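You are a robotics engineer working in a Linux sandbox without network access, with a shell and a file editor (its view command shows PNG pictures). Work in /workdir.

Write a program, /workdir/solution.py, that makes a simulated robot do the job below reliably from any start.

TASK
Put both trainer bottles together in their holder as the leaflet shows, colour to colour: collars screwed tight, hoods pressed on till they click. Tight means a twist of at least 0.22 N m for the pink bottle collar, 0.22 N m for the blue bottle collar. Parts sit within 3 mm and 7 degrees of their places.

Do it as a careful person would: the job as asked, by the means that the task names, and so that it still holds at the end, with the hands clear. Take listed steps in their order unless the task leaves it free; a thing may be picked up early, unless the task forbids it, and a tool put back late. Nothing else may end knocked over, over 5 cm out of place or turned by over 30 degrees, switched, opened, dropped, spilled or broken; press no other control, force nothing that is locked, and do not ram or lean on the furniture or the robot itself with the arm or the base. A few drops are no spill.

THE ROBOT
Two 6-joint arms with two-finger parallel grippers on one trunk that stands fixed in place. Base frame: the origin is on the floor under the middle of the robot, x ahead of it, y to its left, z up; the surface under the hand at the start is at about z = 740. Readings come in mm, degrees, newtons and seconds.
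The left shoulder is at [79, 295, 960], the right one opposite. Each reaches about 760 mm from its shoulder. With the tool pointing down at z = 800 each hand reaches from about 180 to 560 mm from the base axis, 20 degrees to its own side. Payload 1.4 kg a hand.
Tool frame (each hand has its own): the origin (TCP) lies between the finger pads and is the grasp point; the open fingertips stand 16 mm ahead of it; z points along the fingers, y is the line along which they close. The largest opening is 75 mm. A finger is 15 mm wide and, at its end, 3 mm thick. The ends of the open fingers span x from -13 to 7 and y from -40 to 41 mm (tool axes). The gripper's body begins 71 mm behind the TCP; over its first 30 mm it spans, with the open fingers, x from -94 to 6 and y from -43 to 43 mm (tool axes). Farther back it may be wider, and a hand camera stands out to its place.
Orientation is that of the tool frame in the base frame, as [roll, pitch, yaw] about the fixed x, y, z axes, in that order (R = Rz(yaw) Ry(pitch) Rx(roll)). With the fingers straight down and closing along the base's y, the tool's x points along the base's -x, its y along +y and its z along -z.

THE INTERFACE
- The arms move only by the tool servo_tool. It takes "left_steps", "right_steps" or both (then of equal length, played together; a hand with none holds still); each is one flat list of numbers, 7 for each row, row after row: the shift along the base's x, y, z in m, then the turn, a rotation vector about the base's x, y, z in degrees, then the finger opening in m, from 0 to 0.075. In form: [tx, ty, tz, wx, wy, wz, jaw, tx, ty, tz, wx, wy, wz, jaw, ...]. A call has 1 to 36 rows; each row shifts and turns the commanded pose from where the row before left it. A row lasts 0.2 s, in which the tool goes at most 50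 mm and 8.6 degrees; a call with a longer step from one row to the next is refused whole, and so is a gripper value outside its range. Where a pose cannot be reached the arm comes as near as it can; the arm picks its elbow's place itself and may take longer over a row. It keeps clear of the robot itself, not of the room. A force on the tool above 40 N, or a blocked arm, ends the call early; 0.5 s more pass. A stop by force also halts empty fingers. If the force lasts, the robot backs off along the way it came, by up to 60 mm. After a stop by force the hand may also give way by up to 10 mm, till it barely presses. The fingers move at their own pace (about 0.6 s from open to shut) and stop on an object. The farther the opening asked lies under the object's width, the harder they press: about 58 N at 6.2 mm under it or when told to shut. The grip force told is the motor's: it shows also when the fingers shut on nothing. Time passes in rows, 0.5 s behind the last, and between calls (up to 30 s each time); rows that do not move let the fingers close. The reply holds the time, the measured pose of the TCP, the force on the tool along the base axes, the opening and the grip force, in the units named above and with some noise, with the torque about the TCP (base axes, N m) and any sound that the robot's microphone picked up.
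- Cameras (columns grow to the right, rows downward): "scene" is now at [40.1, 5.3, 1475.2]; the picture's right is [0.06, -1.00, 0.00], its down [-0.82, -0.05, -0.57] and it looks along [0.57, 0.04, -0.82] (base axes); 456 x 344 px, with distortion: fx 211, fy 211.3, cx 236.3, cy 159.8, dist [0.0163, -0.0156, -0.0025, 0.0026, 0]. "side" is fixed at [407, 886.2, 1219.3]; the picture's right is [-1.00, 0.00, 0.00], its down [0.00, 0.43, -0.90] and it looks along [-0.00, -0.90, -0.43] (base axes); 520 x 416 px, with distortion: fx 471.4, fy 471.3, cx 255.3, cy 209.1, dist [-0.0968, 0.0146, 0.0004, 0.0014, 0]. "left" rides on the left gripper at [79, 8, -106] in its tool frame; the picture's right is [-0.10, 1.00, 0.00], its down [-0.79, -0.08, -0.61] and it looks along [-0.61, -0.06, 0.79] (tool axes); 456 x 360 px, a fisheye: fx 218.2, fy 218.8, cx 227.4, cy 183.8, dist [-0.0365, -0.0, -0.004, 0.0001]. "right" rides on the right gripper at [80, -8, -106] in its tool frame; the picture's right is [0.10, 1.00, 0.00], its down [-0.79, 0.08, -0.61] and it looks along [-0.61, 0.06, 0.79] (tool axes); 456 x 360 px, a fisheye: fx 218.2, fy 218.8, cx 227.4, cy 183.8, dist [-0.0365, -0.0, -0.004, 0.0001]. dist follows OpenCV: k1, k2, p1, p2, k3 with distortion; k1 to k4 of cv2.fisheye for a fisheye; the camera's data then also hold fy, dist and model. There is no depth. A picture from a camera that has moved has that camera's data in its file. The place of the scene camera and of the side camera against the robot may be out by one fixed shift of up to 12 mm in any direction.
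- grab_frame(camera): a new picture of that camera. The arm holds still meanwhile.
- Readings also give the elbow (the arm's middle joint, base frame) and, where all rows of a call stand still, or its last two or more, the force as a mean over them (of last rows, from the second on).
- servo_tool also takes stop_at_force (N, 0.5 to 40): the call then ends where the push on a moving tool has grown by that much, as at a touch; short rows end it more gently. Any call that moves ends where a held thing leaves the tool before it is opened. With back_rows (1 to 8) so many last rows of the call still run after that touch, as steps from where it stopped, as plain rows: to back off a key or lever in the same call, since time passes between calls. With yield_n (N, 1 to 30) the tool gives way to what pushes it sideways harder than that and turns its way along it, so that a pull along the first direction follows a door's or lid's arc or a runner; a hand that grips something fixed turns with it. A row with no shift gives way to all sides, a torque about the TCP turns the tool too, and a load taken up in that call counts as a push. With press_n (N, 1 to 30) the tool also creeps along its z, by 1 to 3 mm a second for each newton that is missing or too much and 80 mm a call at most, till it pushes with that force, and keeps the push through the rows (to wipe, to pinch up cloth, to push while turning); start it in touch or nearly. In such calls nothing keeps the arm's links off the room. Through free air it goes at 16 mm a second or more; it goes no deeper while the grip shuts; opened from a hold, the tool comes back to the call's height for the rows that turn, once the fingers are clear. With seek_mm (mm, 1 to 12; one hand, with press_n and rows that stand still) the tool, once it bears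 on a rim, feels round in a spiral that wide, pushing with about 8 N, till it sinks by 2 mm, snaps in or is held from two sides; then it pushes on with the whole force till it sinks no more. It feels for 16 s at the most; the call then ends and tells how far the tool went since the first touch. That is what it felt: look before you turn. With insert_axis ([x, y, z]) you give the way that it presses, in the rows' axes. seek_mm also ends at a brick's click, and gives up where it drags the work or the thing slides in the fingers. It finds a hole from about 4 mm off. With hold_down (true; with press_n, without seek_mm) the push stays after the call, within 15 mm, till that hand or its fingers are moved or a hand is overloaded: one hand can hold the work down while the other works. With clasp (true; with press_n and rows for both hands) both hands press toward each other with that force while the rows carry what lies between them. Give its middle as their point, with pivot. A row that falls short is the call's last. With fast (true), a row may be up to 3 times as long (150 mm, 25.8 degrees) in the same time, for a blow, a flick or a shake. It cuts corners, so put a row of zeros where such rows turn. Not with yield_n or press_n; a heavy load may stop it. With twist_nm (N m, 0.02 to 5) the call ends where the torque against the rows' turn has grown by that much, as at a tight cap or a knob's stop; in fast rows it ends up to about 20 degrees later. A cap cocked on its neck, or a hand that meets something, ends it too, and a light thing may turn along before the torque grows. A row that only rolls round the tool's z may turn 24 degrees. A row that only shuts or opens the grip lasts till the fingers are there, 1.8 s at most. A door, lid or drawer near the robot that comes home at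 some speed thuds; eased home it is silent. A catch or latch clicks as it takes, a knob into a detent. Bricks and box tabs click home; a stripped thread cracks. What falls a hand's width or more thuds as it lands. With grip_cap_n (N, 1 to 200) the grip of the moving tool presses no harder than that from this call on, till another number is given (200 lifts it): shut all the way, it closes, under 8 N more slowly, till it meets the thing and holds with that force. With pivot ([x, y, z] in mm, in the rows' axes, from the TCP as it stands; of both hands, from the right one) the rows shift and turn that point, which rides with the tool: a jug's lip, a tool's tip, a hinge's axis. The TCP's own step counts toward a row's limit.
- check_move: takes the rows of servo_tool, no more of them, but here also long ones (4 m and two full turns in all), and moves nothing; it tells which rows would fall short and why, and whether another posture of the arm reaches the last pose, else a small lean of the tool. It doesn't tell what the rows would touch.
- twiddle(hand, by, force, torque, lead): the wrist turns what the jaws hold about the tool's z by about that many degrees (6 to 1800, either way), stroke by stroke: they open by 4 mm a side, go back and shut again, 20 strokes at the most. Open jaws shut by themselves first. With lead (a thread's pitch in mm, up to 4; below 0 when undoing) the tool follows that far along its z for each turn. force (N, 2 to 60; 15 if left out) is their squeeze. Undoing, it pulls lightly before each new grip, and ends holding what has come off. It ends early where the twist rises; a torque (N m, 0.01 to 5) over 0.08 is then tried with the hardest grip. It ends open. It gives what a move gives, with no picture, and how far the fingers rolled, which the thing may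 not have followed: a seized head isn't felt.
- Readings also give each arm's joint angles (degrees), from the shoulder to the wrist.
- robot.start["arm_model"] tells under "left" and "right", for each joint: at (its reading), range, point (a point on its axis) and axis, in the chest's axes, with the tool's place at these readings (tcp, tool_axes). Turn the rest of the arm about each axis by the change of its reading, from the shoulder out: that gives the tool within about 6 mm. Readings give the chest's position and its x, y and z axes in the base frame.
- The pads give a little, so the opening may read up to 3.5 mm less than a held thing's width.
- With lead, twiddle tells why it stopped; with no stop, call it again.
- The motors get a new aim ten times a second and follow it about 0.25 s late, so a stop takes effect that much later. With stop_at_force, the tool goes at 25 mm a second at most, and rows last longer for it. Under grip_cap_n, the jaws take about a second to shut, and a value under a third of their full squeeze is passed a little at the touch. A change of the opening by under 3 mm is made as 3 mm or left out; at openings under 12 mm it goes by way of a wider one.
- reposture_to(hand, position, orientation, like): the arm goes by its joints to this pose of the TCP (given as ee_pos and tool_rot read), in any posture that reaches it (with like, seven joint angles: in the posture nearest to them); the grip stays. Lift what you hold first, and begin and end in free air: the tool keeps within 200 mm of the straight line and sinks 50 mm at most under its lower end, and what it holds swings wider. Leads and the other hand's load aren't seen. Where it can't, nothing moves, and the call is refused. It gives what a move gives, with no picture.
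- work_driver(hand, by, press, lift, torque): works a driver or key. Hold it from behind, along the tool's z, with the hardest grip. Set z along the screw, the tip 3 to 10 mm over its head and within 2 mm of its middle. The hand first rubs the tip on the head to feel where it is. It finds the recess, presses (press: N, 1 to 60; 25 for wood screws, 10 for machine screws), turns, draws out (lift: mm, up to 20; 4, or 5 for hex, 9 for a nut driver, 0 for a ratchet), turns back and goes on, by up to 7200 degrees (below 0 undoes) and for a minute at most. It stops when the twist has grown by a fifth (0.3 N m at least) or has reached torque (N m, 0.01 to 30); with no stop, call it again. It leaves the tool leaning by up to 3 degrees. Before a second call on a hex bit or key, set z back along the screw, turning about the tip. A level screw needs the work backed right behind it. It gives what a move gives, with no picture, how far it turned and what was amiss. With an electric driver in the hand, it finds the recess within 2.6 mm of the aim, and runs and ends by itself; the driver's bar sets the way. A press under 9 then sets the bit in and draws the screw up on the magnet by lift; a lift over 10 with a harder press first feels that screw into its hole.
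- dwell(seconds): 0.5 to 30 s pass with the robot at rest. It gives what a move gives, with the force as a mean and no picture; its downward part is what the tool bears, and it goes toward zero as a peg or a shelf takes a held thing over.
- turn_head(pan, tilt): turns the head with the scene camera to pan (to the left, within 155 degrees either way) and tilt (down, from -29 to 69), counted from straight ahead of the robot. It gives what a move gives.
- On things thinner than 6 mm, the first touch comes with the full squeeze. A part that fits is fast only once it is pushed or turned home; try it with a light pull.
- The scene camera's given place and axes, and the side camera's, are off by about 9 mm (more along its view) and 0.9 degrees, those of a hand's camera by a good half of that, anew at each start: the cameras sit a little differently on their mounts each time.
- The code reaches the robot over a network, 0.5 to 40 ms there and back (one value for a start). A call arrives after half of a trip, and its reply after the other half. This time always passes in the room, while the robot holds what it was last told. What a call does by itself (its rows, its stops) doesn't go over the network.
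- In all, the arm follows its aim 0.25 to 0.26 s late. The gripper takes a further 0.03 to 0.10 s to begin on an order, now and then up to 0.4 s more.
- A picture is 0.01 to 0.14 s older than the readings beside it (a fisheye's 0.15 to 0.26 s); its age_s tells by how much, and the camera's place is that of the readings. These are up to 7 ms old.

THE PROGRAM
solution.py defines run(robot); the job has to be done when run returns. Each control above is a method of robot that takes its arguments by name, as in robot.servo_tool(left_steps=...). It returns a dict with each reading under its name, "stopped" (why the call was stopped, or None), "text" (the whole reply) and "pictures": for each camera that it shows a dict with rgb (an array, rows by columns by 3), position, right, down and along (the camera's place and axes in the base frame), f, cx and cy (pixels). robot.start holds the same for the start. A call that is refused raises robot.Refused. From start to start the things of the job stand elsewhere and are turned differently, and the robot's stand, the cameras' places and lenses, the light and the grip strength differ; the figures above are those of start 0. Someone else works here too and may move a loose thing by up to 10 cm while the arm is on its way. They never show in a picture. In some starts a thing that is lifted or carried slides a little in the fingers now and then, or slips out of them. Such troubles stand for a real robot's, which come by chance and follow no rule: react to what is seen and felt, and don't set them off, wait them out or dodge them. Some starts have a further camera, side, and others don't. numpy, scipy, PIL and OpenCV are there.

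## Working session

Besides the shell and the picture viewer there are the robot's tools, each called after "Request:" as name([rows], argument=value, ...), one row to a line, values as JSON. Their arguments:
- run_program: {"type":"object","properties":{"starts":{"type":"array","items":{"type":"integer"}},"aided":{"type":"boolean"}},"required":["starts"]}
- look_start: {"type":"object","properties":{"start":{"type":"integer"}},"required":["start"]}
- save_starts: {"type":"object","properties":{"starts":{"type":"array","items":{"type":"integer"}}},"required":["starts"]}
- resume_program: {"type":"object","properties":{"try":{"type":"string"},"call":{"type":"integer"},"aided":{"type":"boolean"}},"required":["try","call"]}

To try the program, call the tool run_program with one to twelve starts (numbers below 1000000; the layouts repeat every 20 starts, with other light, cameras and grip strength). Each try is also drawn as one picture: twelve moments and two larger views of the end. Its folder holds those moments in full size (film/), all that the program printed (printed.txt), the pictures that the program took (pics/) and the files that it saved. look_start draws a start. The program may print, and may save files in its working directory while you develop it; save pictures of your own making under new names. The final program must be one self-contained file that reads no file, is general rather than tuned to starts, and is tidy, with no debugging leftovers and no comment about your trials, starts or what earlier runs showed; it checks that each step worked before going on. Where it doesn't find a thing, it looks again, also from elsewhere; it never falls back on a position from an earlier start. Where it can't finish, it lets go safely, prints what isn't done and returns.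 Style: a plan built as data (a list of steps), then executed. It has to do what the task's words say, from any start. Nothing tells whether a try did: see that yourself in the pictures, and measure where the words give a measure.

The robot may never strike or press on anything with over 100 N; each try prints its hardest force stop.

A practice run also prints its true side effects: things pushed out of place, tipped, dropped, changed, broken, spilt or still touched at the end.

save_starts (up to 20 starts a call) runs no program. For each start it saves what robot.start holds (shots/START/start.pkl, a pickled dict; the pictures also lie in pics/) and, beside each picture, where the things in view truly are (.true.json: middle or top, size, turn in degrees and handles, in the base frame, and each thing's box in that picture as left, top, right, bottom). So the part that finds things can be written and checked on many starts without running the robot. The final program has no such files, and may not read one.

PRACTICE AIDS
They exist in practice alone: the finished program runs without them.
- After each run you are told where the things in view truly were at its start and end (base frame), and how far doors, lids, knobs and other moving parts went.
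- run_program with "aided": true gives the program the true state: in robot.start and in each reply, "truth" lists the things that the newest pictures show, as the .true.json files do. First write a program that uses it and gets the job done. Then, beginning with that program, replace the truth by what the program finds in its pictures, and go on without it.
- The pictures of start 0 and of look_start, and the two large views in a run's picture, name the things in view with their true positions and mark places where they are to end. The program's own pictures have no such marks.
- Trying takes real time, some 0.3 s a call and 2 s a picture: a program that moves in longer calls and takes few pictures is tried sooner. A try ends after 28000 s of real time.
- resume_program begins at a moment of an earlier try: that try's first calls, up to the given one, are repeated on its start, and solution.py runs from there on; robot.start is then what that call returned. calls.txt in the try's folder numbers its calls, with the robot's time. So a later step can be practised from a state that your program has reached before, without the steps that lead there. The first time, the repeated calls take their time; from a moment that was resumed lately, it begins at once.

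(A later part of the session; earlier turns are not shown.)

```bash
cd /workdir; cat src/e_*
```

```text
# ---------------------------------------------------------------- keeping clear

PLATFORM_EDGE, PLATFORM_TOP, MAST = 172., 865., (-30., 50.)
CLEAR, LINK_MARGIN, NEAREST_WRIST, OWN_ARM = 14., 10., 70., 53.
JOINT_SWEEP = np.array([1, 1, 1, .6, .5, .3])
TILTS = (0, 10, 20, 30, 38, 46, 54, 62, 70)
SIDE_GRIPS = ((-50, 18), (-56, 14), (-62, 8), (-68, 2))
SIDE_APPROACH, SHORT_STROKE = 50., 20
PINCH = np.array([1.5, 0., 10.5])
REST_POSTURE = np.array([25., 0., 100., 60., 0., 0.])


@dataclass(frozen=True)
class Handling:
    """How a kind of part is taken and put on; heights in mm."""
    grasp: float      # of the pinch over the part's foot
    width: float      # of the part between the fingers
    force: float      # of the grip, N
    lift: float       # till it is free of what it stood on
    seat: float       # of its foot over the bottle's, when it is home
    clear: float      # over the seat, where it is free to move sideways
    mouth: float      # over the seat, where it has to be in line
    drop: float       # over the seat, where it is let go
    rest: float       # over the seat, the most at which it counts as on
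    rim: float        # over the seat, of what it has to meet


HANDLING = dict(
    bottle=Handling(grasp=74, width=53, force=20, lift=55, seat=0, clear=20, mouth=20, drop=2, rest=8, rim=20),
    ring=Handling(grasp=3, width=52, force=15, lift=65, seat=90, clear=22, mouth=22, drop=5, rest=12, rim=22),
    straw=Handling(grasp=97, width=14.5, force=12, lift=65, seat=26.6, clear=86, mouth=6, drop=0, rest=3, rim=86),
    teat=Handling(grasp=33, width=11, force=7, lift=45, seat=114.2, clear=10, mouth=6, drop=1, rest=4, rim=8),
    collar=Handling(grasp=13, width=51.5, force=20, lift=45, seat=96.2, clear=58, mouth=21, drop=4, rest=11, rim=20),
    hood=Handling(grasp=14, width=51.5, force=15, lift=45, seat=115.2, clear=39, mouth=7, drop=0, rest=4.5, rim=8),
)


class Stuck(Exception):
    """A step did not work out."""


def gripper_balls(jaw):
    """Balls (x, y, z, radius) that cover a gripper and its camera, in the tool frame."""
    balls = [(x, y, -78, 19) for x in (-76, -44, -12) for y in (-26, 0, 26)]
    balls += [(-44, 0, -105, 33), (-44, 0, -138, 35), (82, 0, -112, 18), (50, 0, -110, 8), (15, 0, -110, 8)]
    for z, side in itertools.product((14, 7, -2, -12, -24, -36, -49, -62), (1, -1)):
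        half, back = np.interp(z, *FINGER_THICKNESS) / 2, np.interp(z, *FINGER_BACK) - 12 * (z < -55)
        for x in np.linspace(FINGER_FRONT - half, back + min(half, 5), int((FINGER_FRONT - back) / 14) + 2):
            balls.append((x, side * (jaw / 2 + half), z, half))
    return np.array(balls)


def part_balls(part):
    """Small balls round a part, in its own frame."""
    shape, angle = part.shape, np.linspace(0, 2 * np.pi, 10, endpoint=False)
    balls = [np.c_[r * np.cos(angle), r * np.sin(angle), z + 0 * angle, 2 + 0 * angle]
             for r, z in shape.corners[cv2.convexHull(shape.corners.astype(np.float32), returnPoints=False)[:, 0]]]
    if shape.handle is not None:
        balls += [[(flip * r, 0, z, 6)] for r, z in shape.handle for flip in (1, -1)]
    return np.concatenate(balls)


def placed(pose, balls):
    return np.c_[pose.apply(balls[:, :3]), balls[:, 3]]


def load_balls(world, arm):
    return [placed(part.place, part_balls(part)) for part in world.known() if part.arm is arm]


def link_balls(arm, q):
    _, points, axes = forward(arm.hand, q + arm.bend(q))
    kink = points[2] + rz(q[0]) @ ry(q[1] + q[2]) @ [FOREARM[0], 0, 40]
    line = np.linspace(0, 1, 5)[:, None]
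    centres = np.r_[points[1] + line * (points[2] - points[1]), kink + line * (points[3] - kink),
                    [points[4], points[4] - 60 * axes[4]]]
    return np.c_[centres + arm.x[Arm.FOOT], np.r_[[48] * 5, [42] * 5, 40, 42]]


def arm_balls(arm, q, body):
    """Balls round a whole arm, as the other arm has to respect them."""
    return np.r_[placed(arm.tool(q), body), link_balls(arm, q) + [0, 0, 0, LINK_MARGIN]]


def gap(a, b):
    return (cdist(a[:, :3], b[:, :3]) - a[:, 3:] - b[:, 3]).min()


def gap_to_line(balls, a, b):
    along = np.clip((balls[:, :3] - a) @ (b - a) / norm(b - a) ** 2, 0, 1)
    return (norm(balls[:, :3] - a - along[:, None] * (b - a)) - balls[:, 3]).min()


def columns(part):
    """Upright cylinders (x, y, radius, top) that cover a part."""
    pose, shape = part.pose, part.shape
    if pose.lean > 15:
        balls = placed(pose, part_balls(part))
        return [(x, y, 12, z + r) for x, y, z, r in balls]
    found = [(*pose.p[:2], shape.radius, pose.p[2] + dict(straw=88, teat=20).get(part.kind, shape.top)),
             (*pose.p[:2], 8, pose.p[2] + shape.top)]
    if shape.handle is not None:
        found += [(*pose.apply(np.array([flip * r, 0, 0]))[:2], 6, pose.p[2] + z)
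                  for r, z in ((32, 7), (41, 6), (50, -4)) for flip in (1, -1)]
    return found


class Space:
    """Measures the room round an arm; without are parts that it may touch, others are the other arm's postures."""

    def __init__(self, world, hand, jaw, without=(), others=None, loaded=True):
        self.arm, other = world.arms[hand], world.arms[OTHER[hand]]
        self.body = gripper_balls(jaw)
        self.load = load_balls(world, self.arm) if loaded else []
        standing_parts = [p for p in world.known() if not p.arm and p not in without]
        self.columns = np.array([c for p in standing_parts for c in columns(p)] + [(0, 0, 0, 0)]
                                + [stand for part, stand in world.stands.items() if part not in without])
        self.trays, self.back = list(world.trays.values()), world.back
        other_body = np.concatenate([gripper_balls(other.jaw)] + load_balls(world, other))
        postures = [other.q] if others is None else others
        self.other = np.concatenate([arm_balls(other, q, other_body) for q in postures] + [np.zeros((1, 4))])

    def to_things(self, balls):
        aside = norm(balls[:, None, :2] - self.columns[:, :2]) - self.columns[:, 2]
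        above = balls[:, 2:3] - self.columns[:, 3]
        gaps = np.hypot(np.maximum(aside, 0), np.maximum(above, 0)) + np.minimum(np.maximum(aside, above), 0)
        return (gaps.min(1) - balls[:, 3]).min()

    def to_rims(self, balls):
        on_trays = np.array([tray.local(balls[:, :3]) for tray in self.trays]).reshape(-1, len(balls), 3)
        aside, above = abs((abs(on_trays[..., :2]) - TRAY_HALF).max(2)) - 2, on_trays[..., 2] - TRAY_RIM
        return (np.hypot(np.maximum(aside, 0), np.maximum(above, 0)) - balls[:, 3]).min(initial=np.inf)

    def to_own_arm(self, q):
        tool, points, _ = forward(self.arm.hand, q)
        return gap_to_line(placed(tool, self.body), points[1], points[2]) - OWN_ARM

    def clearance(self, q):
        """The least distance of the hand and its load from anything, less a margin for what is known roughly."""
        tool = self.arm.tool(q)
        hand, links = placed(tool, self.body), link_balls(self.arm, q)
        x, y, z, r = np.r_[hand, links[-2:]].T
        gaps = [min((z - r - TABLE - TRAY - np.clip(r, 0, TRAY_RIM)).min(), self.to_rims(hand)) + CLEAR / 2,
                (np.maximum(x - PLATFORM_EDGE, z - PLATFORM_TOP) - r).min() - 8,
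                (np.maximum(.82 * (self.back - x) + .57 * (z - TABLE), z - 1020) - r).min() + CLEAR,
                (np.hypot(x - MAST[0], y) - r).min() - MAST[1],
                (links[-2, :3] - shoulder(self.arm.hand)) @ rz(q[0])[:, 0] - NEAREST_WRIST,
                self.to_own_arm(q)]
        hand = np.concatenate([hand] + [placed(tool, balls) for balls in self.load])
        return min(*gaps, self.to_things(hand), gap(np.r_[hand, links + [0, 0, 0, LINK_MARGIN]], self.other) - 10)

    def comfort(self, poses):
        """Over 0 where the arm can take all the poses, up to 1 where it has plenty of room in each."""
        postures = [self.arm.joints_for(pose) for pose in poses]
        room = min(joint_room(q) for q in postures)
        if room < 2:
            return -1.
        return min((room - 2) / 14, (min(self.clearance(q) for q in postures) - 3) / CLEAR, 1)

    def route(self, goal):
        """Postures on a free way to the goal: grows a tree of free stretches from each end till the two meet."""
        start, rng = self.arm.q, np.random.default_rng(0)
        ends = [(q, self.clearance(q) - 2) for q in (start, goal)]

        def length(way):
            return sum(np.degrees(norm((b - a) * JOINT_SWEEP)) for a, b in zip(way, way[1:]))

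        def clear(q):
            return self.clearance(q) >= min(CLEAR, *(room + .5 * length([q, end]) for end, room in ends))

        def free(a, b):
            steps = np.linspace(0, 1, int(length([a, b]) / 2) + 3)[1:-1]
            return all(clear(a + t * (b - a)) for t in rng.permutation(steps))

        def detours(q):
            tool, outward = self.arm.tool(q), rz(q[0])[:, 0]
            for up, back in ((35, 0), (70, 0), (70, 60), (120, 40)):
                yield self.arm.joints_for(tool.moved(up * UP - back * outward))
            yield np.r_[q[0], rest_posture(self.arm.hand)[1:]]
            while True:
                yield q + np.radians(rng.normal([0, -8, 0, -5, 0, 0], [14, 14, 18, 20, 18, 25]) * rng.uniform(.3, 1.6))

        def tidy(way):
            for i, j in itertools.combinations(range(len(way)), 2):
                if j > i + 1 and free(way[i], way[j]):
                    return tidy(way[:i + 1] + way[j:])
            return way

        if free(start, goal):
            return [start, goal]
        trees = [[start]], [[goal]]
        for vias in itertools.islice(zip(detours(start), detours(goal)), 250):
            for via in vias:
                if joint_room(via) > 2 and clear(via):
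                    joined = [next((branch for branch in sorted(tree, key=lambda b: length(b + [via]))[:4]
                                    if free(branch[-1], via)), None) for tree in trees]
                    if all(joined):
                        return tidy(joined[0] + [via] + joined[1][::-1])
                    for tree, branch in zip(trees, joined):
                        tree += [branch + [via]] if branch else []
        raise Stuck(f"no free way for the {self.arm.hand} arm")


def rest_posture(hand):
    return np.radians(REST_POSTURE * [SIDE[hand], 1, 1, 1, 1, 1])


def bearing(hand, point):
    """Degrees from straight ahead to the point, as seen from the arm's shoulder."""
    return np.degrees(azimuth(point - shoulder(hand)))


def heading(tool):
    """Degrees from straight ahead to the side of a tool that is away from its camera."""
    return np.degrees(np.arctan2(-tool.R[0, 1], tool.R[1, 1]))


def upright(point, degrees=0.):
    return Pose(rz(np.radians(degrees)), point)


def levelled(pose):
    return Pose(rz(pose.yaw), pose.p) if pose.lean < 15 else pose


def opening(part):
    return HANDLING[part.kind].width + 17


def grip_on(kind, yaw, tilt):
    """The tool's pose in the frame of a part that it grips."""
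    R = pointing(yaw, tilt)
    return Pose(R, UP * HANDLING[kind].grasp - R @ PINCH)


def ease(space, tool, rises):
    """How well a pose of the tool, and those above it, suit the arm."""
    turn = abs(wrap(heading(tool) - bearing(space.arm.hand, tool.p), 360))
    comfort = space.comfort([tool.moved(UP * rise) for rise in rises]) if turn < 125 else -1
    return np.sqrt(comfort) - (turn / 200) ** 2 if comfort > .07 else -np.inf


@dataclass
class Way:
    """How a hand works at a seat: its pose in the part's frame, the part's turn, and how much farther that can go."""
    merit: float
    hand: str
    grip: Pose
    spin: float
    stroke: int

    def tool(self, foot, turned=0.):
        return upright(foot, self.spin - turned) @ self.grip


def plan_put(world, hand, part, grip):
    """The best way to have a part at its seat with a given grip; a collar needs room for a stroke."""
    how, seat = HANDLING[part.kind], world.seat(part)
    below = [p for p in world.stack(part.colour) if p.kind != "ring" or part.kind == "collar"]
    space = Space(world, hand, opening(part), without=[part, *below], others=[], loaded=False)
    spins = bearing(hand, seat.p) - heading(grip) + np.arange(120, -121, -10.)
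    if part.kind == "ring":
        spins = np.degrees(seat.yaw) + np.array([0, 180])
    merits = [ease(space, upright(seat.p, spin) @ grip, (0, 25, how.clear + 20)) for spin in spins]
    ways = []
    for k, (merit, spin) in enumerate(zip(merits, spins)):
        stroke = 10 * len(list(itertools.takewhile(np.isfinite, merits[k + 1:k + 16]))) * (part.kind == "collar")
        if part.kind == "collar":
            merit = merit / 2 + stroke / 110 if stroke >= 30 else -np.inf
        ways.append(Way(merit, hand, grip, spin, stroke))
    return max(ways, key=lambda way: way.merit)


def plan_work(world, part, grips):
    """The best way for either hand to work on a part at its seat; of equal ones, that with the earlier grip."""
    ways = [(plan_put(world, hand, part, grip), k) for k, grip in enumerate(grips) for hand in SIDE]
    way, _ = max(ways, key=lambda option: option[0].merit - .04 * option[1])
    if way.merit == -np.inf:
        raise Stuck(f"no way to get at the {part}")
    return way


def lift_of(world, part):
    """How far a part has to rise to be free."""
    how = HANDLING[part.kind]
    return 10 + (max(how.lift, how.clear + 10) if norm((part.pose.p - world.seat(part).p)[:2]) < 20 else how.lift)


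def plan_take(world, part):
    """The hand and the grip that suit both the part's place and its seat best."""
    start, options = levelled(part.pose), []
    below = [p for p in world.known() if p.fitted and norm((p.pose.p - start.p)[:2]) < 20]
    rises = (0, 25, lift_of(world, part))
    for hand in sorted(SIDE, key=lambda hand: -SIDE[hand] * start.p[1]):
        space = Space(world, hand, opening(part), without=[part, *below], others=[])
        for tilt in TILTS:
            liking = -(abs(tilt - (0 if part.kind == "collar" else 15)) / 60) ** 1.5
            if part.kind == "ring":
                choices = [([side + skewed], (skewed / 100) ** 2) for side in (0, 180) for skewed in range(-50, 51, 10)]
            else:
                choices = [(range(-180, 180, 10), 0)]
            for yaws, cost in choices:
                merit, yaw = max((ease(space, start @ grip_on(part.kind, yaw, tilt), rises), yaw) for yaw in yaws)
                if merit > -np.inf:
                    grip = grip_on(part.kind, yaw, tilt)
                    options.append((merit + liking - cost + plan_put(world, hand, part, grip).merit, hand, grip))
        merit, hand, grip = max(options, key=lambda option: option[0], default=(-np.inf, None, None))
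        if merit > 1.2 + .8 * (part.kind == "collar"):
            break
    if merit == -np.inf:
        raise Stuck(f"no way to carry the {part}")
    return hand, grip


def plan_tightening(world, collar):
    """The ways for one hand to hold the bottle, with a handle between its fingers, and the other to turn the collar."""
    feet, options = (world.parts[collar.colour, "bottle"].pose.p, world.seat(collar).p), []
    body = gripper_balls(62)

    def reachable(space, foot, grip, way_in):
        found = {}
        for spin in range(175, -180, -5):
            tool = upright(foot, spin) @ grip
            comfort = space.comfort([tool, tool.moved(way_in(tool))])
            if comfort > 0:
                found[spin] = comfort, arm_balls(space.arm, space.arm.joints_for(tool), body)
        return found

    for hands in OTHER.items():
        holding, turning = (Space(world, hand, opening(collar), world.stack(collar.colour), []) for hand in hands)
        grips = [grip_on("collar", 0, tilt) for tilt in (0, 15, 30, 40, 48, 55, 62)]
        strokes = [(grip, reachable(turning, feet[1], grip, lambda tool: 40 * UP)) for grip in grips]
        for tilt, lower in SIDE_GRIPS:
            hold = grip_on("bottle", 0, tilt).moved(-lower * UP)
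            holds = reachable(holding, feet[0], hold, lambda tool: -SIDE_APPROACH * tool.R[:, 2])
            for (spin, (comfort, held)), (grip, turned) in itertools.product(holds.items(), strokes):
                merits = {k: min(comfort, other, (gap(held, balls) - 6) / 20) for k, (other, balls) in turned.items()}
                for first in merits:
                    merit = min(merits.get(first - k, 0) for k in range(0, SHORT_STROKE + 1, 5))
                    if merit > 0:
                        options.append((Way(merit, hands[0], hold, spin, 0), Way(merit, hands[1], grip, first, SHORT_STROKE)))
    if not options:
        raise Stuck(f"no room for both hands at the {collar}")
    return max(options, key=lambda ways: ways[0].merit)


def plan_view(world, hand, point, across, others, without):
    """A posture from which the hand's camera sees a point from near and low, at right angles to a heading if given."""
    arm, space, options = world.arms[hand], Space(world, hand, OPEN, without=(), others=others), []
    sight, back_to_tool = Space(world, hand, OPEN, without=without, others=[]), arm.mount().p
    for heading, dip, distance, aside in itertools.product(range(-180, 180, 12), (20, 30, 42, 55), (220, 250, 280, 320, 370), (0, -25, 25)):
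        square = 1 if across is None else abs(np.sin(np.radians(heading - across)))
        options.append((square * np.cos(np.radians(dip)) * (210 / distance) ** .7 - abs(aside) / 400, heading, dip, distance, aside))
    for _, heading, dip, distance, aside in sorted(options, reverse=True):
        ray, R = rz(np.radians(heading)) @ ry(np.radians(dip))[:, 0], pointing(heading + aside, 56 - dip)
        q = arm.joints_for(Pose(R, point - distance * ray - R @ back_to_tool))
        if joint_room(q) > 5 and space.clearance(q) > CLEAR:
            line = np.c_[point - np.linspace(45, distance, 12)[:, None] * ray, np.full(12, 12.)]
            if sight.to_things(line) > 0:
                return q
    return None
```

```bash
cd /workdir; cat src/f_*
```

```text
# ---------------------------------------------------------------- moving and looking

SURVEY = [(330, 330, 960, 0, 5), (300, 430, 955, -35, 25), (440, 400, 950, -75, 5),
          (420, 230, 955, -45, 35), (400, 135, 950, -10, 15), (330, 190, 960, 45, 20)]
SEARCH_SHIFTS = [(10., 0., 10.), (70., 20., 15.), (-30., 50., 10.)]
ROW_SHIFT, ROW_TURN, CALL_ROWS = 45., np.radians(8.), 36
MOST_LAG = np.repeat([np.radians(2.5), 5.], 3)
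COMPLIANCE = 1 / np.array([600., 600., 350., 22., 22., 22.])


def between(a, b, count):
    """So many poses in even steps from a to b, without a."""
    gap = a.gap(b)
    return [a.nudged(gap * (k + 1) / count) for k in range(count)]


def torques(hand, q):
    """N m on the joints for each newton that pushes the fingers upward."""
    tool, points, axes = forward(hand, q)
    return np.cross(axes, tool.apply(PINCH) - points)[:, 2] / 1000


class Rig:
    """The robot with what it knows: sends rows to the arms and feeds their pictures to the world."""

    def __init__(self, robot):
        self.robot, self.world = robot, World(robot.start)
        self.arms = self.world.arms
        self.aim = {hand: read_pose(robot.start, hand) for hand in SIDE}
        self.jaw = dict.fromkeys(SIDE, OPEN)
        self.reading, self.way_out, self.taken_from, self.heard = {}, {}, {}, ""
        self.shifts = itertools.cycle(np.array(SEARCH_SHIFTS))
        self.note(robot.start)

    def note(self, reply):
        self.reading = {**self.reading, **reply}
        self.heard += str(reply.get("heard") or "")
        for hand, arm in self.arms.items():
            arm.q, arm.jaw = read_joints(self.reading, hand), self.reading[hand + "_gripper_width"]
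            exact = inverse(hand, read_pose(self.reading, hand))
            if exact is not None and abs(exact - arm.q).max() < .003:
                arm.q = exact

    def send(self, paths, rest=1, **options):
        """Plays each hand's poses (as the motors read them), then rests some rows; tells why it stopped, if it did."""
        lines = {hand: [self.aim[hand]] for hand in paths}
        for hand, line in lines.items():
            for pose in paths[hand]:
                gap = line[-1].gap(pose)
                line += between(line[-1], pose, int(max(norm(gap[3:]) / ROW_SHIFT, norm(gap[:3]) / ROW_TURN)) + 1)
        count = max(len(line) for line in lines.values()) - 1 + rest
        for first in range(0, count, CALL_ROWS):
            last = min(count, first + CALL_ROWS)
            stretches = {hand: (line + line[-1:] * count)[first:last + 1] for hand, line in lines.items()}
            reply = self.robot.servo_tool(**{hand + "_steps": self.rows(hand, stretches[hand]) for hand in paths},
                                          **options)
            self.note(reply)
            for hand, stretch in stretches.items():
                self.aim[hand] = self.reached(hand, stretch) if reply["stopped"] else stretch[-1]
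            if reply["stopped"]:
                return reply["stopped"]
            if "out of reach" in reply["text"] and [hand for hand in paths if self.astray(hand)]:
                return "out of reach"
        return None

    def rows(self, hand, poses):
        steps = [a.gap(b) for a, b in zip(poses, poses[1:])]
        return np.round([[*step[3:] / 1000, *np.degrees(step[:3]), self.jaw[hand] / 1000] for step in steps],
                        7).ravel().tolist()

    def reached(self, hand, poses):
        """A stop leaves the command on the rows' line, as far along as the tool got."""
        here = read_pose(self.reading, hand)
        return min(poses[:1] + [p for a, b in zip(poses, poses[1:]) for p in between(a, b, 8)], key=here.apart)

    def astray(self, hand):
        """Tells whether a free hand is farther from its aim than it can lag; if so, the aim is taken from the hand."""
        here = read_pose(self.reading, hand)
        lost = here.apart(self.aim[hand]) > 13
        if lost:
            self.aim[hand] = here
        return lost

    def sweep(self, hand, way):
        """Poses for the rows along a way of postures, gentle at both ends."""
        fine = np.concatenate([np.linspace(a, b, 16, endpoint=False) for a, b in zip(way, way[1:])] + [way[-1:]])
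        poses = [forward(hand, q)[0] for q in fine]
        gaps = np.array([a.gap(b) for a, b in zip(poses, poses[1:])])
        effort = np.max([norm(gaps[:, 3:]) / 40, norm(gaps[:, :3]) / np.radians(7.3),
                         abs(np.diff(fine, axis=0)).max(1) / np.radians(7)], 0)
        along = np.r_[0, np.cumsum(effort + 1e-9)]
        shares = np.r_[.45, np.ones(int(along[-1])), .6, .25].cumsum()
        marks = shares / shares[-1] * along[-1]
        return [forward(hand, np.array([np.interp(m, along, joint) for joint in fine.T]))[0] for m in marks]

    def postures(self, hand, pose):
        q = self.arms[hand].joints_for(pose)
        if joint_room(q) < -4:
            raise Stuck(f"out of the {hand} arm's reach")
        return q

    def withdraw(self, hand):
        """Takes a hand that is close to its work back the way it came."""
        if hand in self.way_out:
            self.glide(hand, self.way_out.pop(hand), pace=15)

    def travel(self, hand, goal):
        """Takes the arm to a posture by a free way, if need be after clearing the other arm away."""
        self.withdraw(hand)
        jaw, other = max(self.arms[hand].jaw, self.jaw[hand]), OTHER[hand]
        try:
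            space = Space(self.world, hand, jaw)
            if space.clearance(goal) < min(5, Space(self.world, hand, jaw, others=[]).clearance(goal)):
                raise Stuck("the other arm is in the way")
            way = space.route(goal)
        except Stuck:
            self.withdraw(other)
            self.follow(other, Space(self.world, other, OPEN).route(rest_posture(other)))
            way = Space(self.world, hand, jaw).route(goal)
        if norm(goal - way[0]) > .02:
            self.follow(hand, way)

    def follow(self, hand, way):
        stopped = self.send({hand: self.sweep(hand, way)})
        self.astray(hand)
        if stopped or norm(read_pose(self.reading, hand).p - forward(hand, way[-1])[0].p) > 25:
            raise Stuck(f"the {hand} arm did not get through: {stopped}")

    def glide(self, hand, *goals, pace=20., **options):
        """Moves the tool straight through true poses, pace mm a row, allowing for the arm's present lag."""
        line = [self.aim[hand]]
        lag = .85 * np.clip(read_pose(self.reading, hand).gap(line[0]), -MOST_LAG, MOST_LAG)
        for goal in goals:
            target = forward(hand, self.postures(hand, goal))[0].nudged(lag)
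            line += between(line[-1], target, int(norm(target.p - line[-1].p) / pace) + 1)
        return self.send({hand: line[1:]}, **options)

    def sink(self, hand, goal):
        """Lowers the tool to a pose in short stages, till it is there or has twice been held up."""
        arm, stalls = self.arms[hand], 0
        while stalls < 2 and (above := arm.tool().p[2] - goal.p[2]) > 1.5:
            stage = [goal.moved(UP * height) for height in (above, max(above - 9, 0))]
            self.glide(hand, *stage, pace=3, stop_at_force=6)
            stalls += arm.tool().p[2] - goal.p[2] > above - 2.5

    def trace(self, hand, path, push=0., **options):
        """Moves the tool through true poses, one a row, pushing down with about so many newtons."""
        postures = [self.postures(hand, pose) for pose in path]
        return self.send({hand: [forward(hand, q - push * COMPLIANCE * torques(hand, q))[0] for q in postures]},
                         **options)

    def relax(self, hand):
        """Takes the strain out of an arm, so that it doesn't spring when the fingers open."""
        self.send({hand: between(self.aim[hand], read_pose(self.reading, hand), 2)})

    def fingers(self, hand, jaw, force=None):
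        self.jaw[hand] = jaw
        if self.send({hand: []}, rest=3, **({"grip_cap_n": force} if force else {})):
            self.send({hand: []}, rest=3)

    def shoot(self, hand):
        arm = self.arms[hand]
        return Shot(arm, self.robot.grab_frame(camera=hand)["pictures"][hand]["rgb"], arm.q, arm.jaw)

    def look(self, hand):
        return self.world.observe(self.shoot(hand))

    def tour(self, shift):
        """Pictures of the table from several sides, each hand over its own half."""
        shots = []
        for x, y, z, yaw, tilt in SURVEY:
            goals = {}
            for hand, side in SIDE.items():
                place = (np.array([x, y, z + 100 * bool(load_balls(self.world, self.arms[hand]))]) + shift) * [1, side, 1]
                goal = inverse(hand, Pose(pointing(side * yaw, tilt), place))
                goals[hand] = goal if joint_room(goal) > 0 else self.arms[hand].q
            for hand in goals if self.world.known() and not shots else ():
                self.travel(hand, goals[hand])
            self.send({hand: self.sweep(hand, [self.arms[hand].q, goal]) for hand, goal in goals.items()})
            shots += [self.shoot(hand) for hand in SIDE]
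        return shots

    def survey(self):
        """Looks the table over, calibrates the arms and finds the parts."""
        world, shots = self.world, self.tour(np.zeros(3))
        world.calibrate(shots)
        world.find(shots, list(world.parts.values()), standing, 8)
        for shot in shots:
            world.observe(shot)
        for kind in ("straw", "teat"):
            world.sort_by_colour(kind)
        world.note_fixtures()

    def search(self):
        """Looks the table over again, each time from other places."""
        self.world.recheck(self.tour(next(self.shifts)))
```

```bash
cd /workdir; cat src/g_*
```

```text
# ---------------------------------------------------------------- the job

IN_GRIP = np.r_[np.radians([1., 2., 1.5]), 1.3, .6, 1.3]
PITCH, TWIST, TWIST_GRIP, WRINGS = 3., .44, 36, 2
TURN_PUSH, PUSH_STEP, MOST_PUSH, PUSH_GRIP = 4., 4., 33., 36
MISSES = [(0, 0, 0), (0, 0, 0), (1.2, 0, 0), (-.6, 1, 0), (-.6, -1, 0), (0, 0, 0)]


class Worker(Rig):
    """The steps of the job and the moves that they are made of."""

    def watch(self, hands, part):
        """The best support for a part in the hands' pictures; full if they can't show it."""
        return max((seen[part] for seen in map(self.look, hands) if part in seen), default=1.)

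    def offset(self, part):
        return part.pose.p - self.world.seat(part).p

    def squeezing(self, hand, width):
        return abs(self.arms[hand].jaw - width) < 5 and self.reading[hand + "_grip_force"] > 2

    def post(self, way, part):
        """Sets the other hand where its camera sees the seat and it is out of the way."""
        world, how, seat = self.world, HANDLING[part.kind], self.world.seat(part).p
        tools = [way.tool(seat + UP * rise) for rise in np.linspace(0, how.clear + 20, 6)]
        tools += [way.tool(seat + UP * rise, turned) for turned in range(way.stroke, 0, -20) for rise in (0, 40)]
        visits = [self.postures(way.hand, tool) for tool in tools] + [self.arms[way.hand].q]
        stack, hand = [world.parts[part.colour, "well"], *world.stack(part.colour)], OTHER[way.hand]
        post = plan_view(world, hand, seat + UP * how.rim, heading(way.tool(seat, way.stroke / 2)), visits, stack)
        self.withdraw(hand)
        self.jaw[hand] = OPEN
        self.travel(hand, rest_posture(hand) if post is None else post)

    def still_there(self, hand, part):
        """Tells whether the hand's camera shows a standing part at its place, or a little beside it."""
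        self.world.loosen([part], spread(1, 2, 2, 1) * (not part.fitted))
        return (self.watch([hand], part) > SEEN
                or self.world.refit([self.shoot(hand)], part, [levelled(part.pose)], spread(1, 8, 6, 2), SEEN))

    def approach(self, hand, part, grip, way_in):
        """Brings the tool to a pose in a part's frame by sight, along the way in, or round the part if it is at it."""
        arm, stops = self.arms[hand], 0

        def goal(share):
            return (levelled(part.pose) @ grip).moved(share * way_in)

        start, end = (wrap(heading(tool) - bearing(hand, part.pose.p), 360) for tool in (arm.tool(), goal(0)))
        angles = np.radians(np.linspace(start - end, 0, int(abs(end - start) / 7.7) + 2))
        swing = [goal(0).turned(rz(angle), part.pose.p).moved(3 * UP) for angle in angles]
        if hand in self.way_out and arm.tool().apart(swing[0]) < 12:
            self.trace(hand, swing)
        else:
            self.travel(hand, self.postures(hand, goal(1)))
            if not self.still_there(hand, part):
                raise Stuck(f"the {part} is not where it was")
            self.way_out[hand] = goal(1)
            self.glide(hand, goal(.5))
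            if not self.still_there(hand, part):
                raise Stuck(f"the {part} is not where it was")
            stops += bool(self.glide(hand, goal(0), pace=10, stop_at_force=10))
        self.way_out[hand] = goal(1)
        self.look(hand)
        for _ in range(3):
            if stops < 2 and norm(arm.tool().p - goal(0).p) > 1.5:
                stops += bool(self.glide(hand, goal(0), stop_at_force=10))
        if norm(arm.tool().p - goal(0).p) > 6:
            raise Stuck(f"the {hand} hand does not get to the {part}")

    def shut(self, hand, part, force):
        """Shuts the fingers on a part, higher up if they meet something wider."""
        width = HANDLING[part.kind].width
        for _ in range(3):
            if part.kind in SOFT:
                self.fingers(hand, width + 5, 200)
                self.fingers(hand, width - 3)
            else:
                self.fingers(hand, 0, force)
            if self.squeezing(hand, width):
                return
            wider = self.arms[hand].jaw > width
            self.fingers(hand, opening(part))
            if not wider:
                break
            self.glide(hand, self.arms[hand].tool().moved(2 * UP))
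        raise Stuck(f"the fingers did not get the {part}")

    def grasp(self, hand, part, grip, rise, force):
        """Gets a part between the fingers; from then on it goes with the hand."""
        arm = self.arms[hand]
        self.jaw[hand] = opening(part)
        self.approach(hand, part, grip, rise * UP)
        self.shut(hand, part, force)
        place = arm.tool().inverse() @ part.pose
        place.p -= (place.apply(UP * HANDLING[part.kind].grasp)[1]) * np.array([0, 1, 0])
        self.world.put(part, place, IN_GRIP, arm)

    def release(self, part, pose, deviations):
        hand = part.arm.hand
        self.fingers(hand, opening(part))
        self.world.put(part, pose, deviations)
        self.way_out[hand] = self.arms[hand].tool().moved(UP * (part.shape.top - HANDLING[part.kind].grasp + 30))

    def holding(self, part):
        """Tells by the fingers and by sight whether a part is still in the hand, and how it sits there."""
        hand, how = part.arm.hand, HANDLING[part.kind]
        if not self.squeezing(hand, how.width):
            return False
        self.world.loosen([part], IN_GRIP)
        if self.watch([hand], part) > SURE:
            return True
        tool = part.arm.tool()
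        guesses = [part.pose.turned(expm(tool.R[:, 1] * np.radians(swing)), tool.apply(PINCH)).moved(-slid * UP)
                   for swing in (0, -12, 12, -25, 25) for slid in (0, 5, 10)]
        shots = [self.shoot(either) for either in SIDE]
        return (self.world.refit(shots, part, guesses, spread(5, 5, 4, 4), SURE)
                or self.world.refit(shots, part, guesses[:1], spread(3, 3, 2, 2), SEEN))

    def check_hold(self, part):
        if not self.holding(part):
            raise Stuck(f"the {part} has left the hand")

    def hand_pose(self, part, height):
        """The tool pose that holds the part upright at a height over its seat."""
        seat, pose = self.world.seat(part), part.pose
        yaw = pose.yaw + (wrap(seat.yaw - pose.yaw, np.pi) if part.kind == "ring" else 0)
        return Pose(rz(yaw), seat.p + UP * height) @ part.place.inverse()

    def bring(self, part, height):
        """Moves a held part to a height over its seat and looks at it from both hands."""
        hand = part.arm.hand
        self.glide(hand, self.hand_pose(part, height), pace=10)
        if self.watch([hand, OTHER[hand]], part) < SURE:
            self.check_hold(part)

    def line_up(self, part, height, tolerance):
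        for _ in range(3):
            self.bring(part, height)
            if norm(self.offset(part)[:2]) < tolerance and self.offset(part)[2] > height - 3 and part.pose.lean < 2:
                break

    def take(self, part):
        hand, grip = plan_take(self.world, part)
        self.withdraw(hand)
        self.grasp(hand, part, grip, lift_of(self.world, part), HANDLING[part.kind].force)
        self.withdraw(hand)
        self.check_hold(part)

    def carry(self, part):
        """Takes a held part to above its seat and makes sure that the seat is there."""
        world, hand = self.world, part.arm.hand
        way = plan_put(world, hand, part, part.place.inverse())
        if way.merit == -np.inf:
            self.put_back(part)
            raise Stuck(f"no way to the seat of the {part} with this grip")
        self.post(way, part)
        world.unsettle()
        host = [world.parts[part.colour, "well"], *world.stack(part.colour)][-1]
        seen = [self.look(OTHER[hand])]
        self.travel(hand, self.postures(hand, way.tool(world.seat(part).p + UP * (HANDLING[part.kind].clear + 20))))
        self.check_hold(part)
        seen.append(self.look(hand))
        if max((s[host] for s in seen if host in s), default=1) < SEEN:
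            raise Stuck(f"the {host} is not where it was")
        return way

    def put_on(self, part):
        """Lines a held part up over its seat and lowers it; where it catches, it is lifted and aimed anew."""
        how, hand = HANDLING[part.kind], part.arm.hand
        self.way_out[hand] = self.hand_pose(part, how.clear + 20)
        if how.clear > how.mouth + 10:
            self.line_up(part, how.clear + 5, 3)
        self.bring(part, how.mouth + 12)
        for miss in MISSES:
            self.line_up(part, how.mouth + 4, 1.4)
            self.sink(hand, self.hand_pose(part, how.drop).moved(miss))
            self.world.loosen([part], IN_GRIP)
            self.world.unsettle()
            self.watch(SIDE, part)
            if self.offset(part)[2] < how.rest:
                return
        raise Stuck(f"the {part} does not go on")

    def put_back(self, part):
        """Sets a held part down where it was taken from, or else where it is."""
        arm, rise = part.arm, HANDLING[part.kind].lift + 10
        goal = self.taken_from[part] @ part.place.inverse()
        try:
            self.travel(arm.hand, self.postures(arm.hand, goal.moved(UP * rise)))
        except Stuck:
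            goal = arm.tool().moved(UP * (self.taken_from[part].p - part.pose.p))
        with suppress(Stuck):
            self.sink(arm.hand, goal)
        self.release(part, part.pose, spread(3, 3, 2, 2))

    def fit(self, part):
        """Step: puts a part on its seat; a collar is started on its thread and a hood is pressed till it clicks."""
        if not part.arm:
            self.taken_from[part] = levelled(part.pose)
            self.take(part)
        way = self.carry(part)
        self.heard = ""
        self.put_on(part)
        if part.kind == "hood":
            self.press(part)
        part.fitted, hand, seat = True, way.hand, self.world.seat(part).p
        if part.kind == "collar":
            return self.twist(part, way.stroke, TURN_PUSH)
        self.release(part, Pose(part.pose.R, np.r_[part.pose.p[:2], seat[2]]), spread(3, 3, 1.5, 2))
        self.withdraw(hand)
        support, offset = self.watch(SIDE, part), self.offset(part)
        if part.kind != "hood" and (support < SEEN or norm(offset[:2]) > 2.6 or offset[2] > 3.5 or part.pose.lean > 6):
            part.fitted = False
            raise Stuck(f"the {part} does not sit right")

    def press(self, hood):
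        """Pushes a held hood down till it clicks. The soft wrist would slide it aside, which each step makes up for."""
        arm, hand = hood.arm, hood.arm.hand
        self.fingers(hand, 0, PUSH_GRIP)
        q = self.postures(hand, self.hand_pose(hood, self.offset(hood)[2]))
        unseen = np.r_[0, arm.x[Arm.SAG], 0] * torques(hand, q)
        step = forward(hand, q)[0].gap(forward(hand, q - PUSH_STEP * (COMPLIANCE * torques(hand, q) + unseen))[0])
        for _ in range(14):
            push = self.reading[hand + "_contact_force"][2]
            if "snap" in self.heard or push > MOST_PUSH or self.offset(hood)[2] < -6:
                break
            aside = read_pose(self.reading, hand).gap(forward(hand, q - push * unseen)[0]) * [1, 1, 1, 1, 1, 0]
            self.send({hand: between(self.aim[hand], self.aim[hand].nudged(step + .8 * aside), 2)}, rest=2)
        self.relax(hand)
        self.world.unsettle()
        if "snap" not in self.heard:
            raise Stuck(f"the {hood} has not clicked")

    def spiral(self, collar, degrees, pace):
        """The tool's poses for turning a held collar clockwise down its thread."""
        height, axis = self.offset(collar)[2], self.world.seat(collar).p
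        start, angles = self.hand_pose(collar, height - 1.5), np.linspace(0, degrees, int(degrees / pace) + 2)
        return [start.turned(rz(-np.radians(a)), axis).moved(-UP * min(PITCH * a / 360, max(height, 0))) for a in angles]

    def let_collar_go(self, collar):
        pose = upright(self.world.seat(collar).p + UP * max(self.offset(collar)[2], 0))
        self.relax(collar.arm.hand)
        self.release(collar, pose, spread(.5, 1, .5, 1.2))
        self.world.unsettle()

    def twist(self, collar, degrees, push):
        self.trace(collar.arm.hand, self.spiral(collar, degrees, 7.7), push, twist_nm=.3)
        self.let_collar_go(collar)

    def grasp_collar(self, collar, way, turned=0.):
        grip = levelled(collar.pose).inverse() @ way.tool(collar.pose.p, turned)
        self.grasp(way.hand, collar, grip, 45, TWIST_GRIP)

    def wrench(self, collar):
        """The way to turn a collar in long strokes, with the other hand looking on."""
        way = plan_work(self.world, collar, [grip_on("collar", 0, tilt) for tilt in TILTS])
        self.post(way, collar)
        return way

    def handles(self, colour):
        """The direction of a ring's handles in degrees, by sight; if they hardly show, the hands draw back."""
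        world, ring = self.world, self.world.parts[colour, "ring"]
        guesses = [upright(world.seat(ring).p, degrees) for degrees in range(0, 180, 6)]
        for least in (SURE, SEEN):
            shots = [self.shoot(hand) for hand in SIDE]
            for shot in shots:
                world.observe(shot, [part for part in world.known() if part is not ring])
            if world.refit(shots, ring, guesses, spread(1, 6, 1.5, 1.5), least):
                for shot in shots:
                    world.observe(shot, [ring])
                return np.degrees(ring.pose.yaw)
            for hand in SIDE:
                self.withdraw(hand)
        raise Stuck(f"the handles of the {ring} don't show")

    def screw_down(self, collar):
        """Step: screws a collar down till the bottle turns along with it."""
        way, before = self.wrench(collar), self.handles(collar.colour)
        for _ in range(int(1400 / way.stroke)):
            self.grasp_collar(collar, way)
            self.twist(collar, way.stroke, TURN_PUSH)
            after = self.handles(collar.colour)
            if (before - after + 15) % 180 - 15 > .7 * way.stroke and self.offset(collar)[2] < 2:
                return
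            before = after
        if self.offset(collar)[2] > 2:
            raise Stuck(f"the {collar} does not go down its thread")

    def turn_bottle(self, collar, direction, tolerance):
        """Turns a bottle by its collar, always the tightening way, till the handles point in a direction (degrees)."""
        way = None
        for _ in range(12):
            error = (self.handles(collar.colour) - direction + tolerance) % 180 - tolerance
            if error < tolerance:
                return
            way = way or self.wrench(collar)
            turn = min(error, way.stroke)
            self.grasp_collar(collar, way, (way.stroke - turn) / 2)
            self.twist(collar, turn, 0)
        raise Stuck(f"the {collar.colour} bottle does not turn as it should")

    def torque(self, hand, axis):
        """The twist on a hand about an upright line, N m."""
        lever = (self.arms[hand].tool().p - axis) / 1000
        return self.reading[hand + "_wrist_torque"][2] + np.cross(lever, self.reading[hand + "_contact_force"])[2]

    def tighten(self, collar):
        """Step: one hand holds the bottle while the other one tightens its collar, till it stays tight."""
        world, bottle = self.world, self.world.parts[collar.colour, "bottle"]
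        hold, way = plan_tightening(world, collar)
        self.turn_bottle(collar, hold.spin, 10)
        for hand in SIDE:
            self.withdraw(hand)
            self.jaw[hand] = opening(collar)
        self.travel(way.hand, self.postures(way.hand, way.tool(collar.pose.p + 45 * UP)))
        tool = hold.tool(bottle.pose.p)
        self.approach(hold.hand, bottle, levelled(bottle.pose).inverse() @ tool, -SIDE_APPROACH * tool.R[:, 2])
        self.shut(hold.hand, bottle, TWIST_GRIP)
        world.unsettle()
        firm = 0
        for _ in range(12):
            self.grasp_collar(collar, way)
            firm = firm + 1 if self.wring(collar, way) else 0
            self.let_collar_go(collar)
            if firm == WRINGS:
                self.fingers(hold.hand, opening(bottle))
                self.withdraw(way.hand)
                return self.withdraw(hold.hand)
        raise Stuck(f"the {collar} does not get tight")

    def wring(self, collar, way):
        """Turns a held collar on in small steps; tells whether both hands feel the full twist."""
        axis = self.world.seat(collar).p
        for tool in self.spiral(collar, way.stroke, 2):
            self.trace(way.hand, [tool], rest=3)
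            if min(self.torque(way.hand, axis), -self.torque(OTHER[way.hand], axis)) > TWIST:
                return True
        return False

    def align(self, ring):
        """Step: turns a bottle till its handles lie along the holder."""
        collar = self.world.parts[ring.colour, "collar"]
        self.turn_bottle(collar, np.degrees(self.world.seat(ring).yaw), 2.5)

    def check(self, hood):
        """Step: makes sure that a finished bottle still wears its hood and has its handles along the holder."""
        collar = self.world.parts[hood.colour, "collar"]
        self.wrench(collar)
        self.world.unsettle()
        if self.watch(SIDE, hood) < SEEN:
            raise Stuck(f"the {hood} is not on its bottle")
        self.turn_bottle(collar, np.degrees(self.world.seat(hood).yaw), 4)

    def recover(self):
        """After a mishap: keeps what is safely in a hand, lets go of the rest, and looks where things are."""
        for part in self.world.known():
            if part.arm and part.fitted:
                self.let_collar_go(part)
            elif part.arm and not self.squeezing(part.arm.hand, HANDLING[part.kind].width):
                self.fingers(part.arm.hand, OPEN)
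                part.place = part.arm = None
        for hand, arm in self.arms.items():
            if not load_balls(self.world, arm) and self.jaw[hand] == 0 and arm.jaw > 5:
                self.fingers(hand, min(OPEN, arm.jaw + 15))
        for hand in SIDE:
            self.withdraw(hand)
        self.search()

    def finish(self):
        """Sets down whatever is still in a hand and takes both hands clear."""
        for part in self.world.known():
            if part.arm:
                self.put_back(part)
        for hand in SIDE:
            self.withdraw(hand)
        for hand in SIDE:
            self.travel(hand, rest_posture(hand))


PLAN = ([("fit", colour, kind) for kind in ("bottle", "ring", "straw", "teat") for colour in COLOURS]
        + [(action, colour, kind) for colour in COLOURS
           for action, kind in (("fit", "collar"), ("screw_down", "collar"), ("tighten", "collar"), ("align", "ring"))]
        + [(action, colour, "hood") for action in ("fit", "check") for colour in COLOURS])
TRIES = 5


def execute(worker, plan, done):
    """Works through the plan. A step that fails is tried again, and so is one whose part has come off."""
    parts, failures = worker.world.parts, dict.fromkeys(plan, 0)
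    while len(done) < len(plan) and max(failures.values()) < TRIES:
        step = action, colour, kind = next(step for step in plan if step not in done)
        try:
            if failures[step]:
                worker.recover()
                done -= {other for other in done if not parts[other[1:]].fitted}
                if step != next(other for other in plan if other not in done):
                    continue
            for part in (parts[colour, kind], parts["pink", "well"], parts["blue", "well"]):
                if part.place is None:
                    raise Stuck(f"the {part} has not been found")
            getattr(worker, action)(parts[colour, kind])
            done.add(step)
        except (Stuck, worker.robot.Refused) as trouble:
            failures[step] += 1
            print(f"{action} {colour} {kind}: {trouble}")


def run(robot):
    worker, done = Worker(robot), set()
    worker.survey()
    execute(worker, PLAN, done)
    try:
        worker.finish()
    except (Stuck, robot.Refused) as trouble:
        print(f"The hands are not clear: {trouble}")
    left = [" ".join(step).replace("_", " ") for step in PLAN if step not in done]
    print("Not done: " + ", ".join(left) if left else "Both bottles are put together.")
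```

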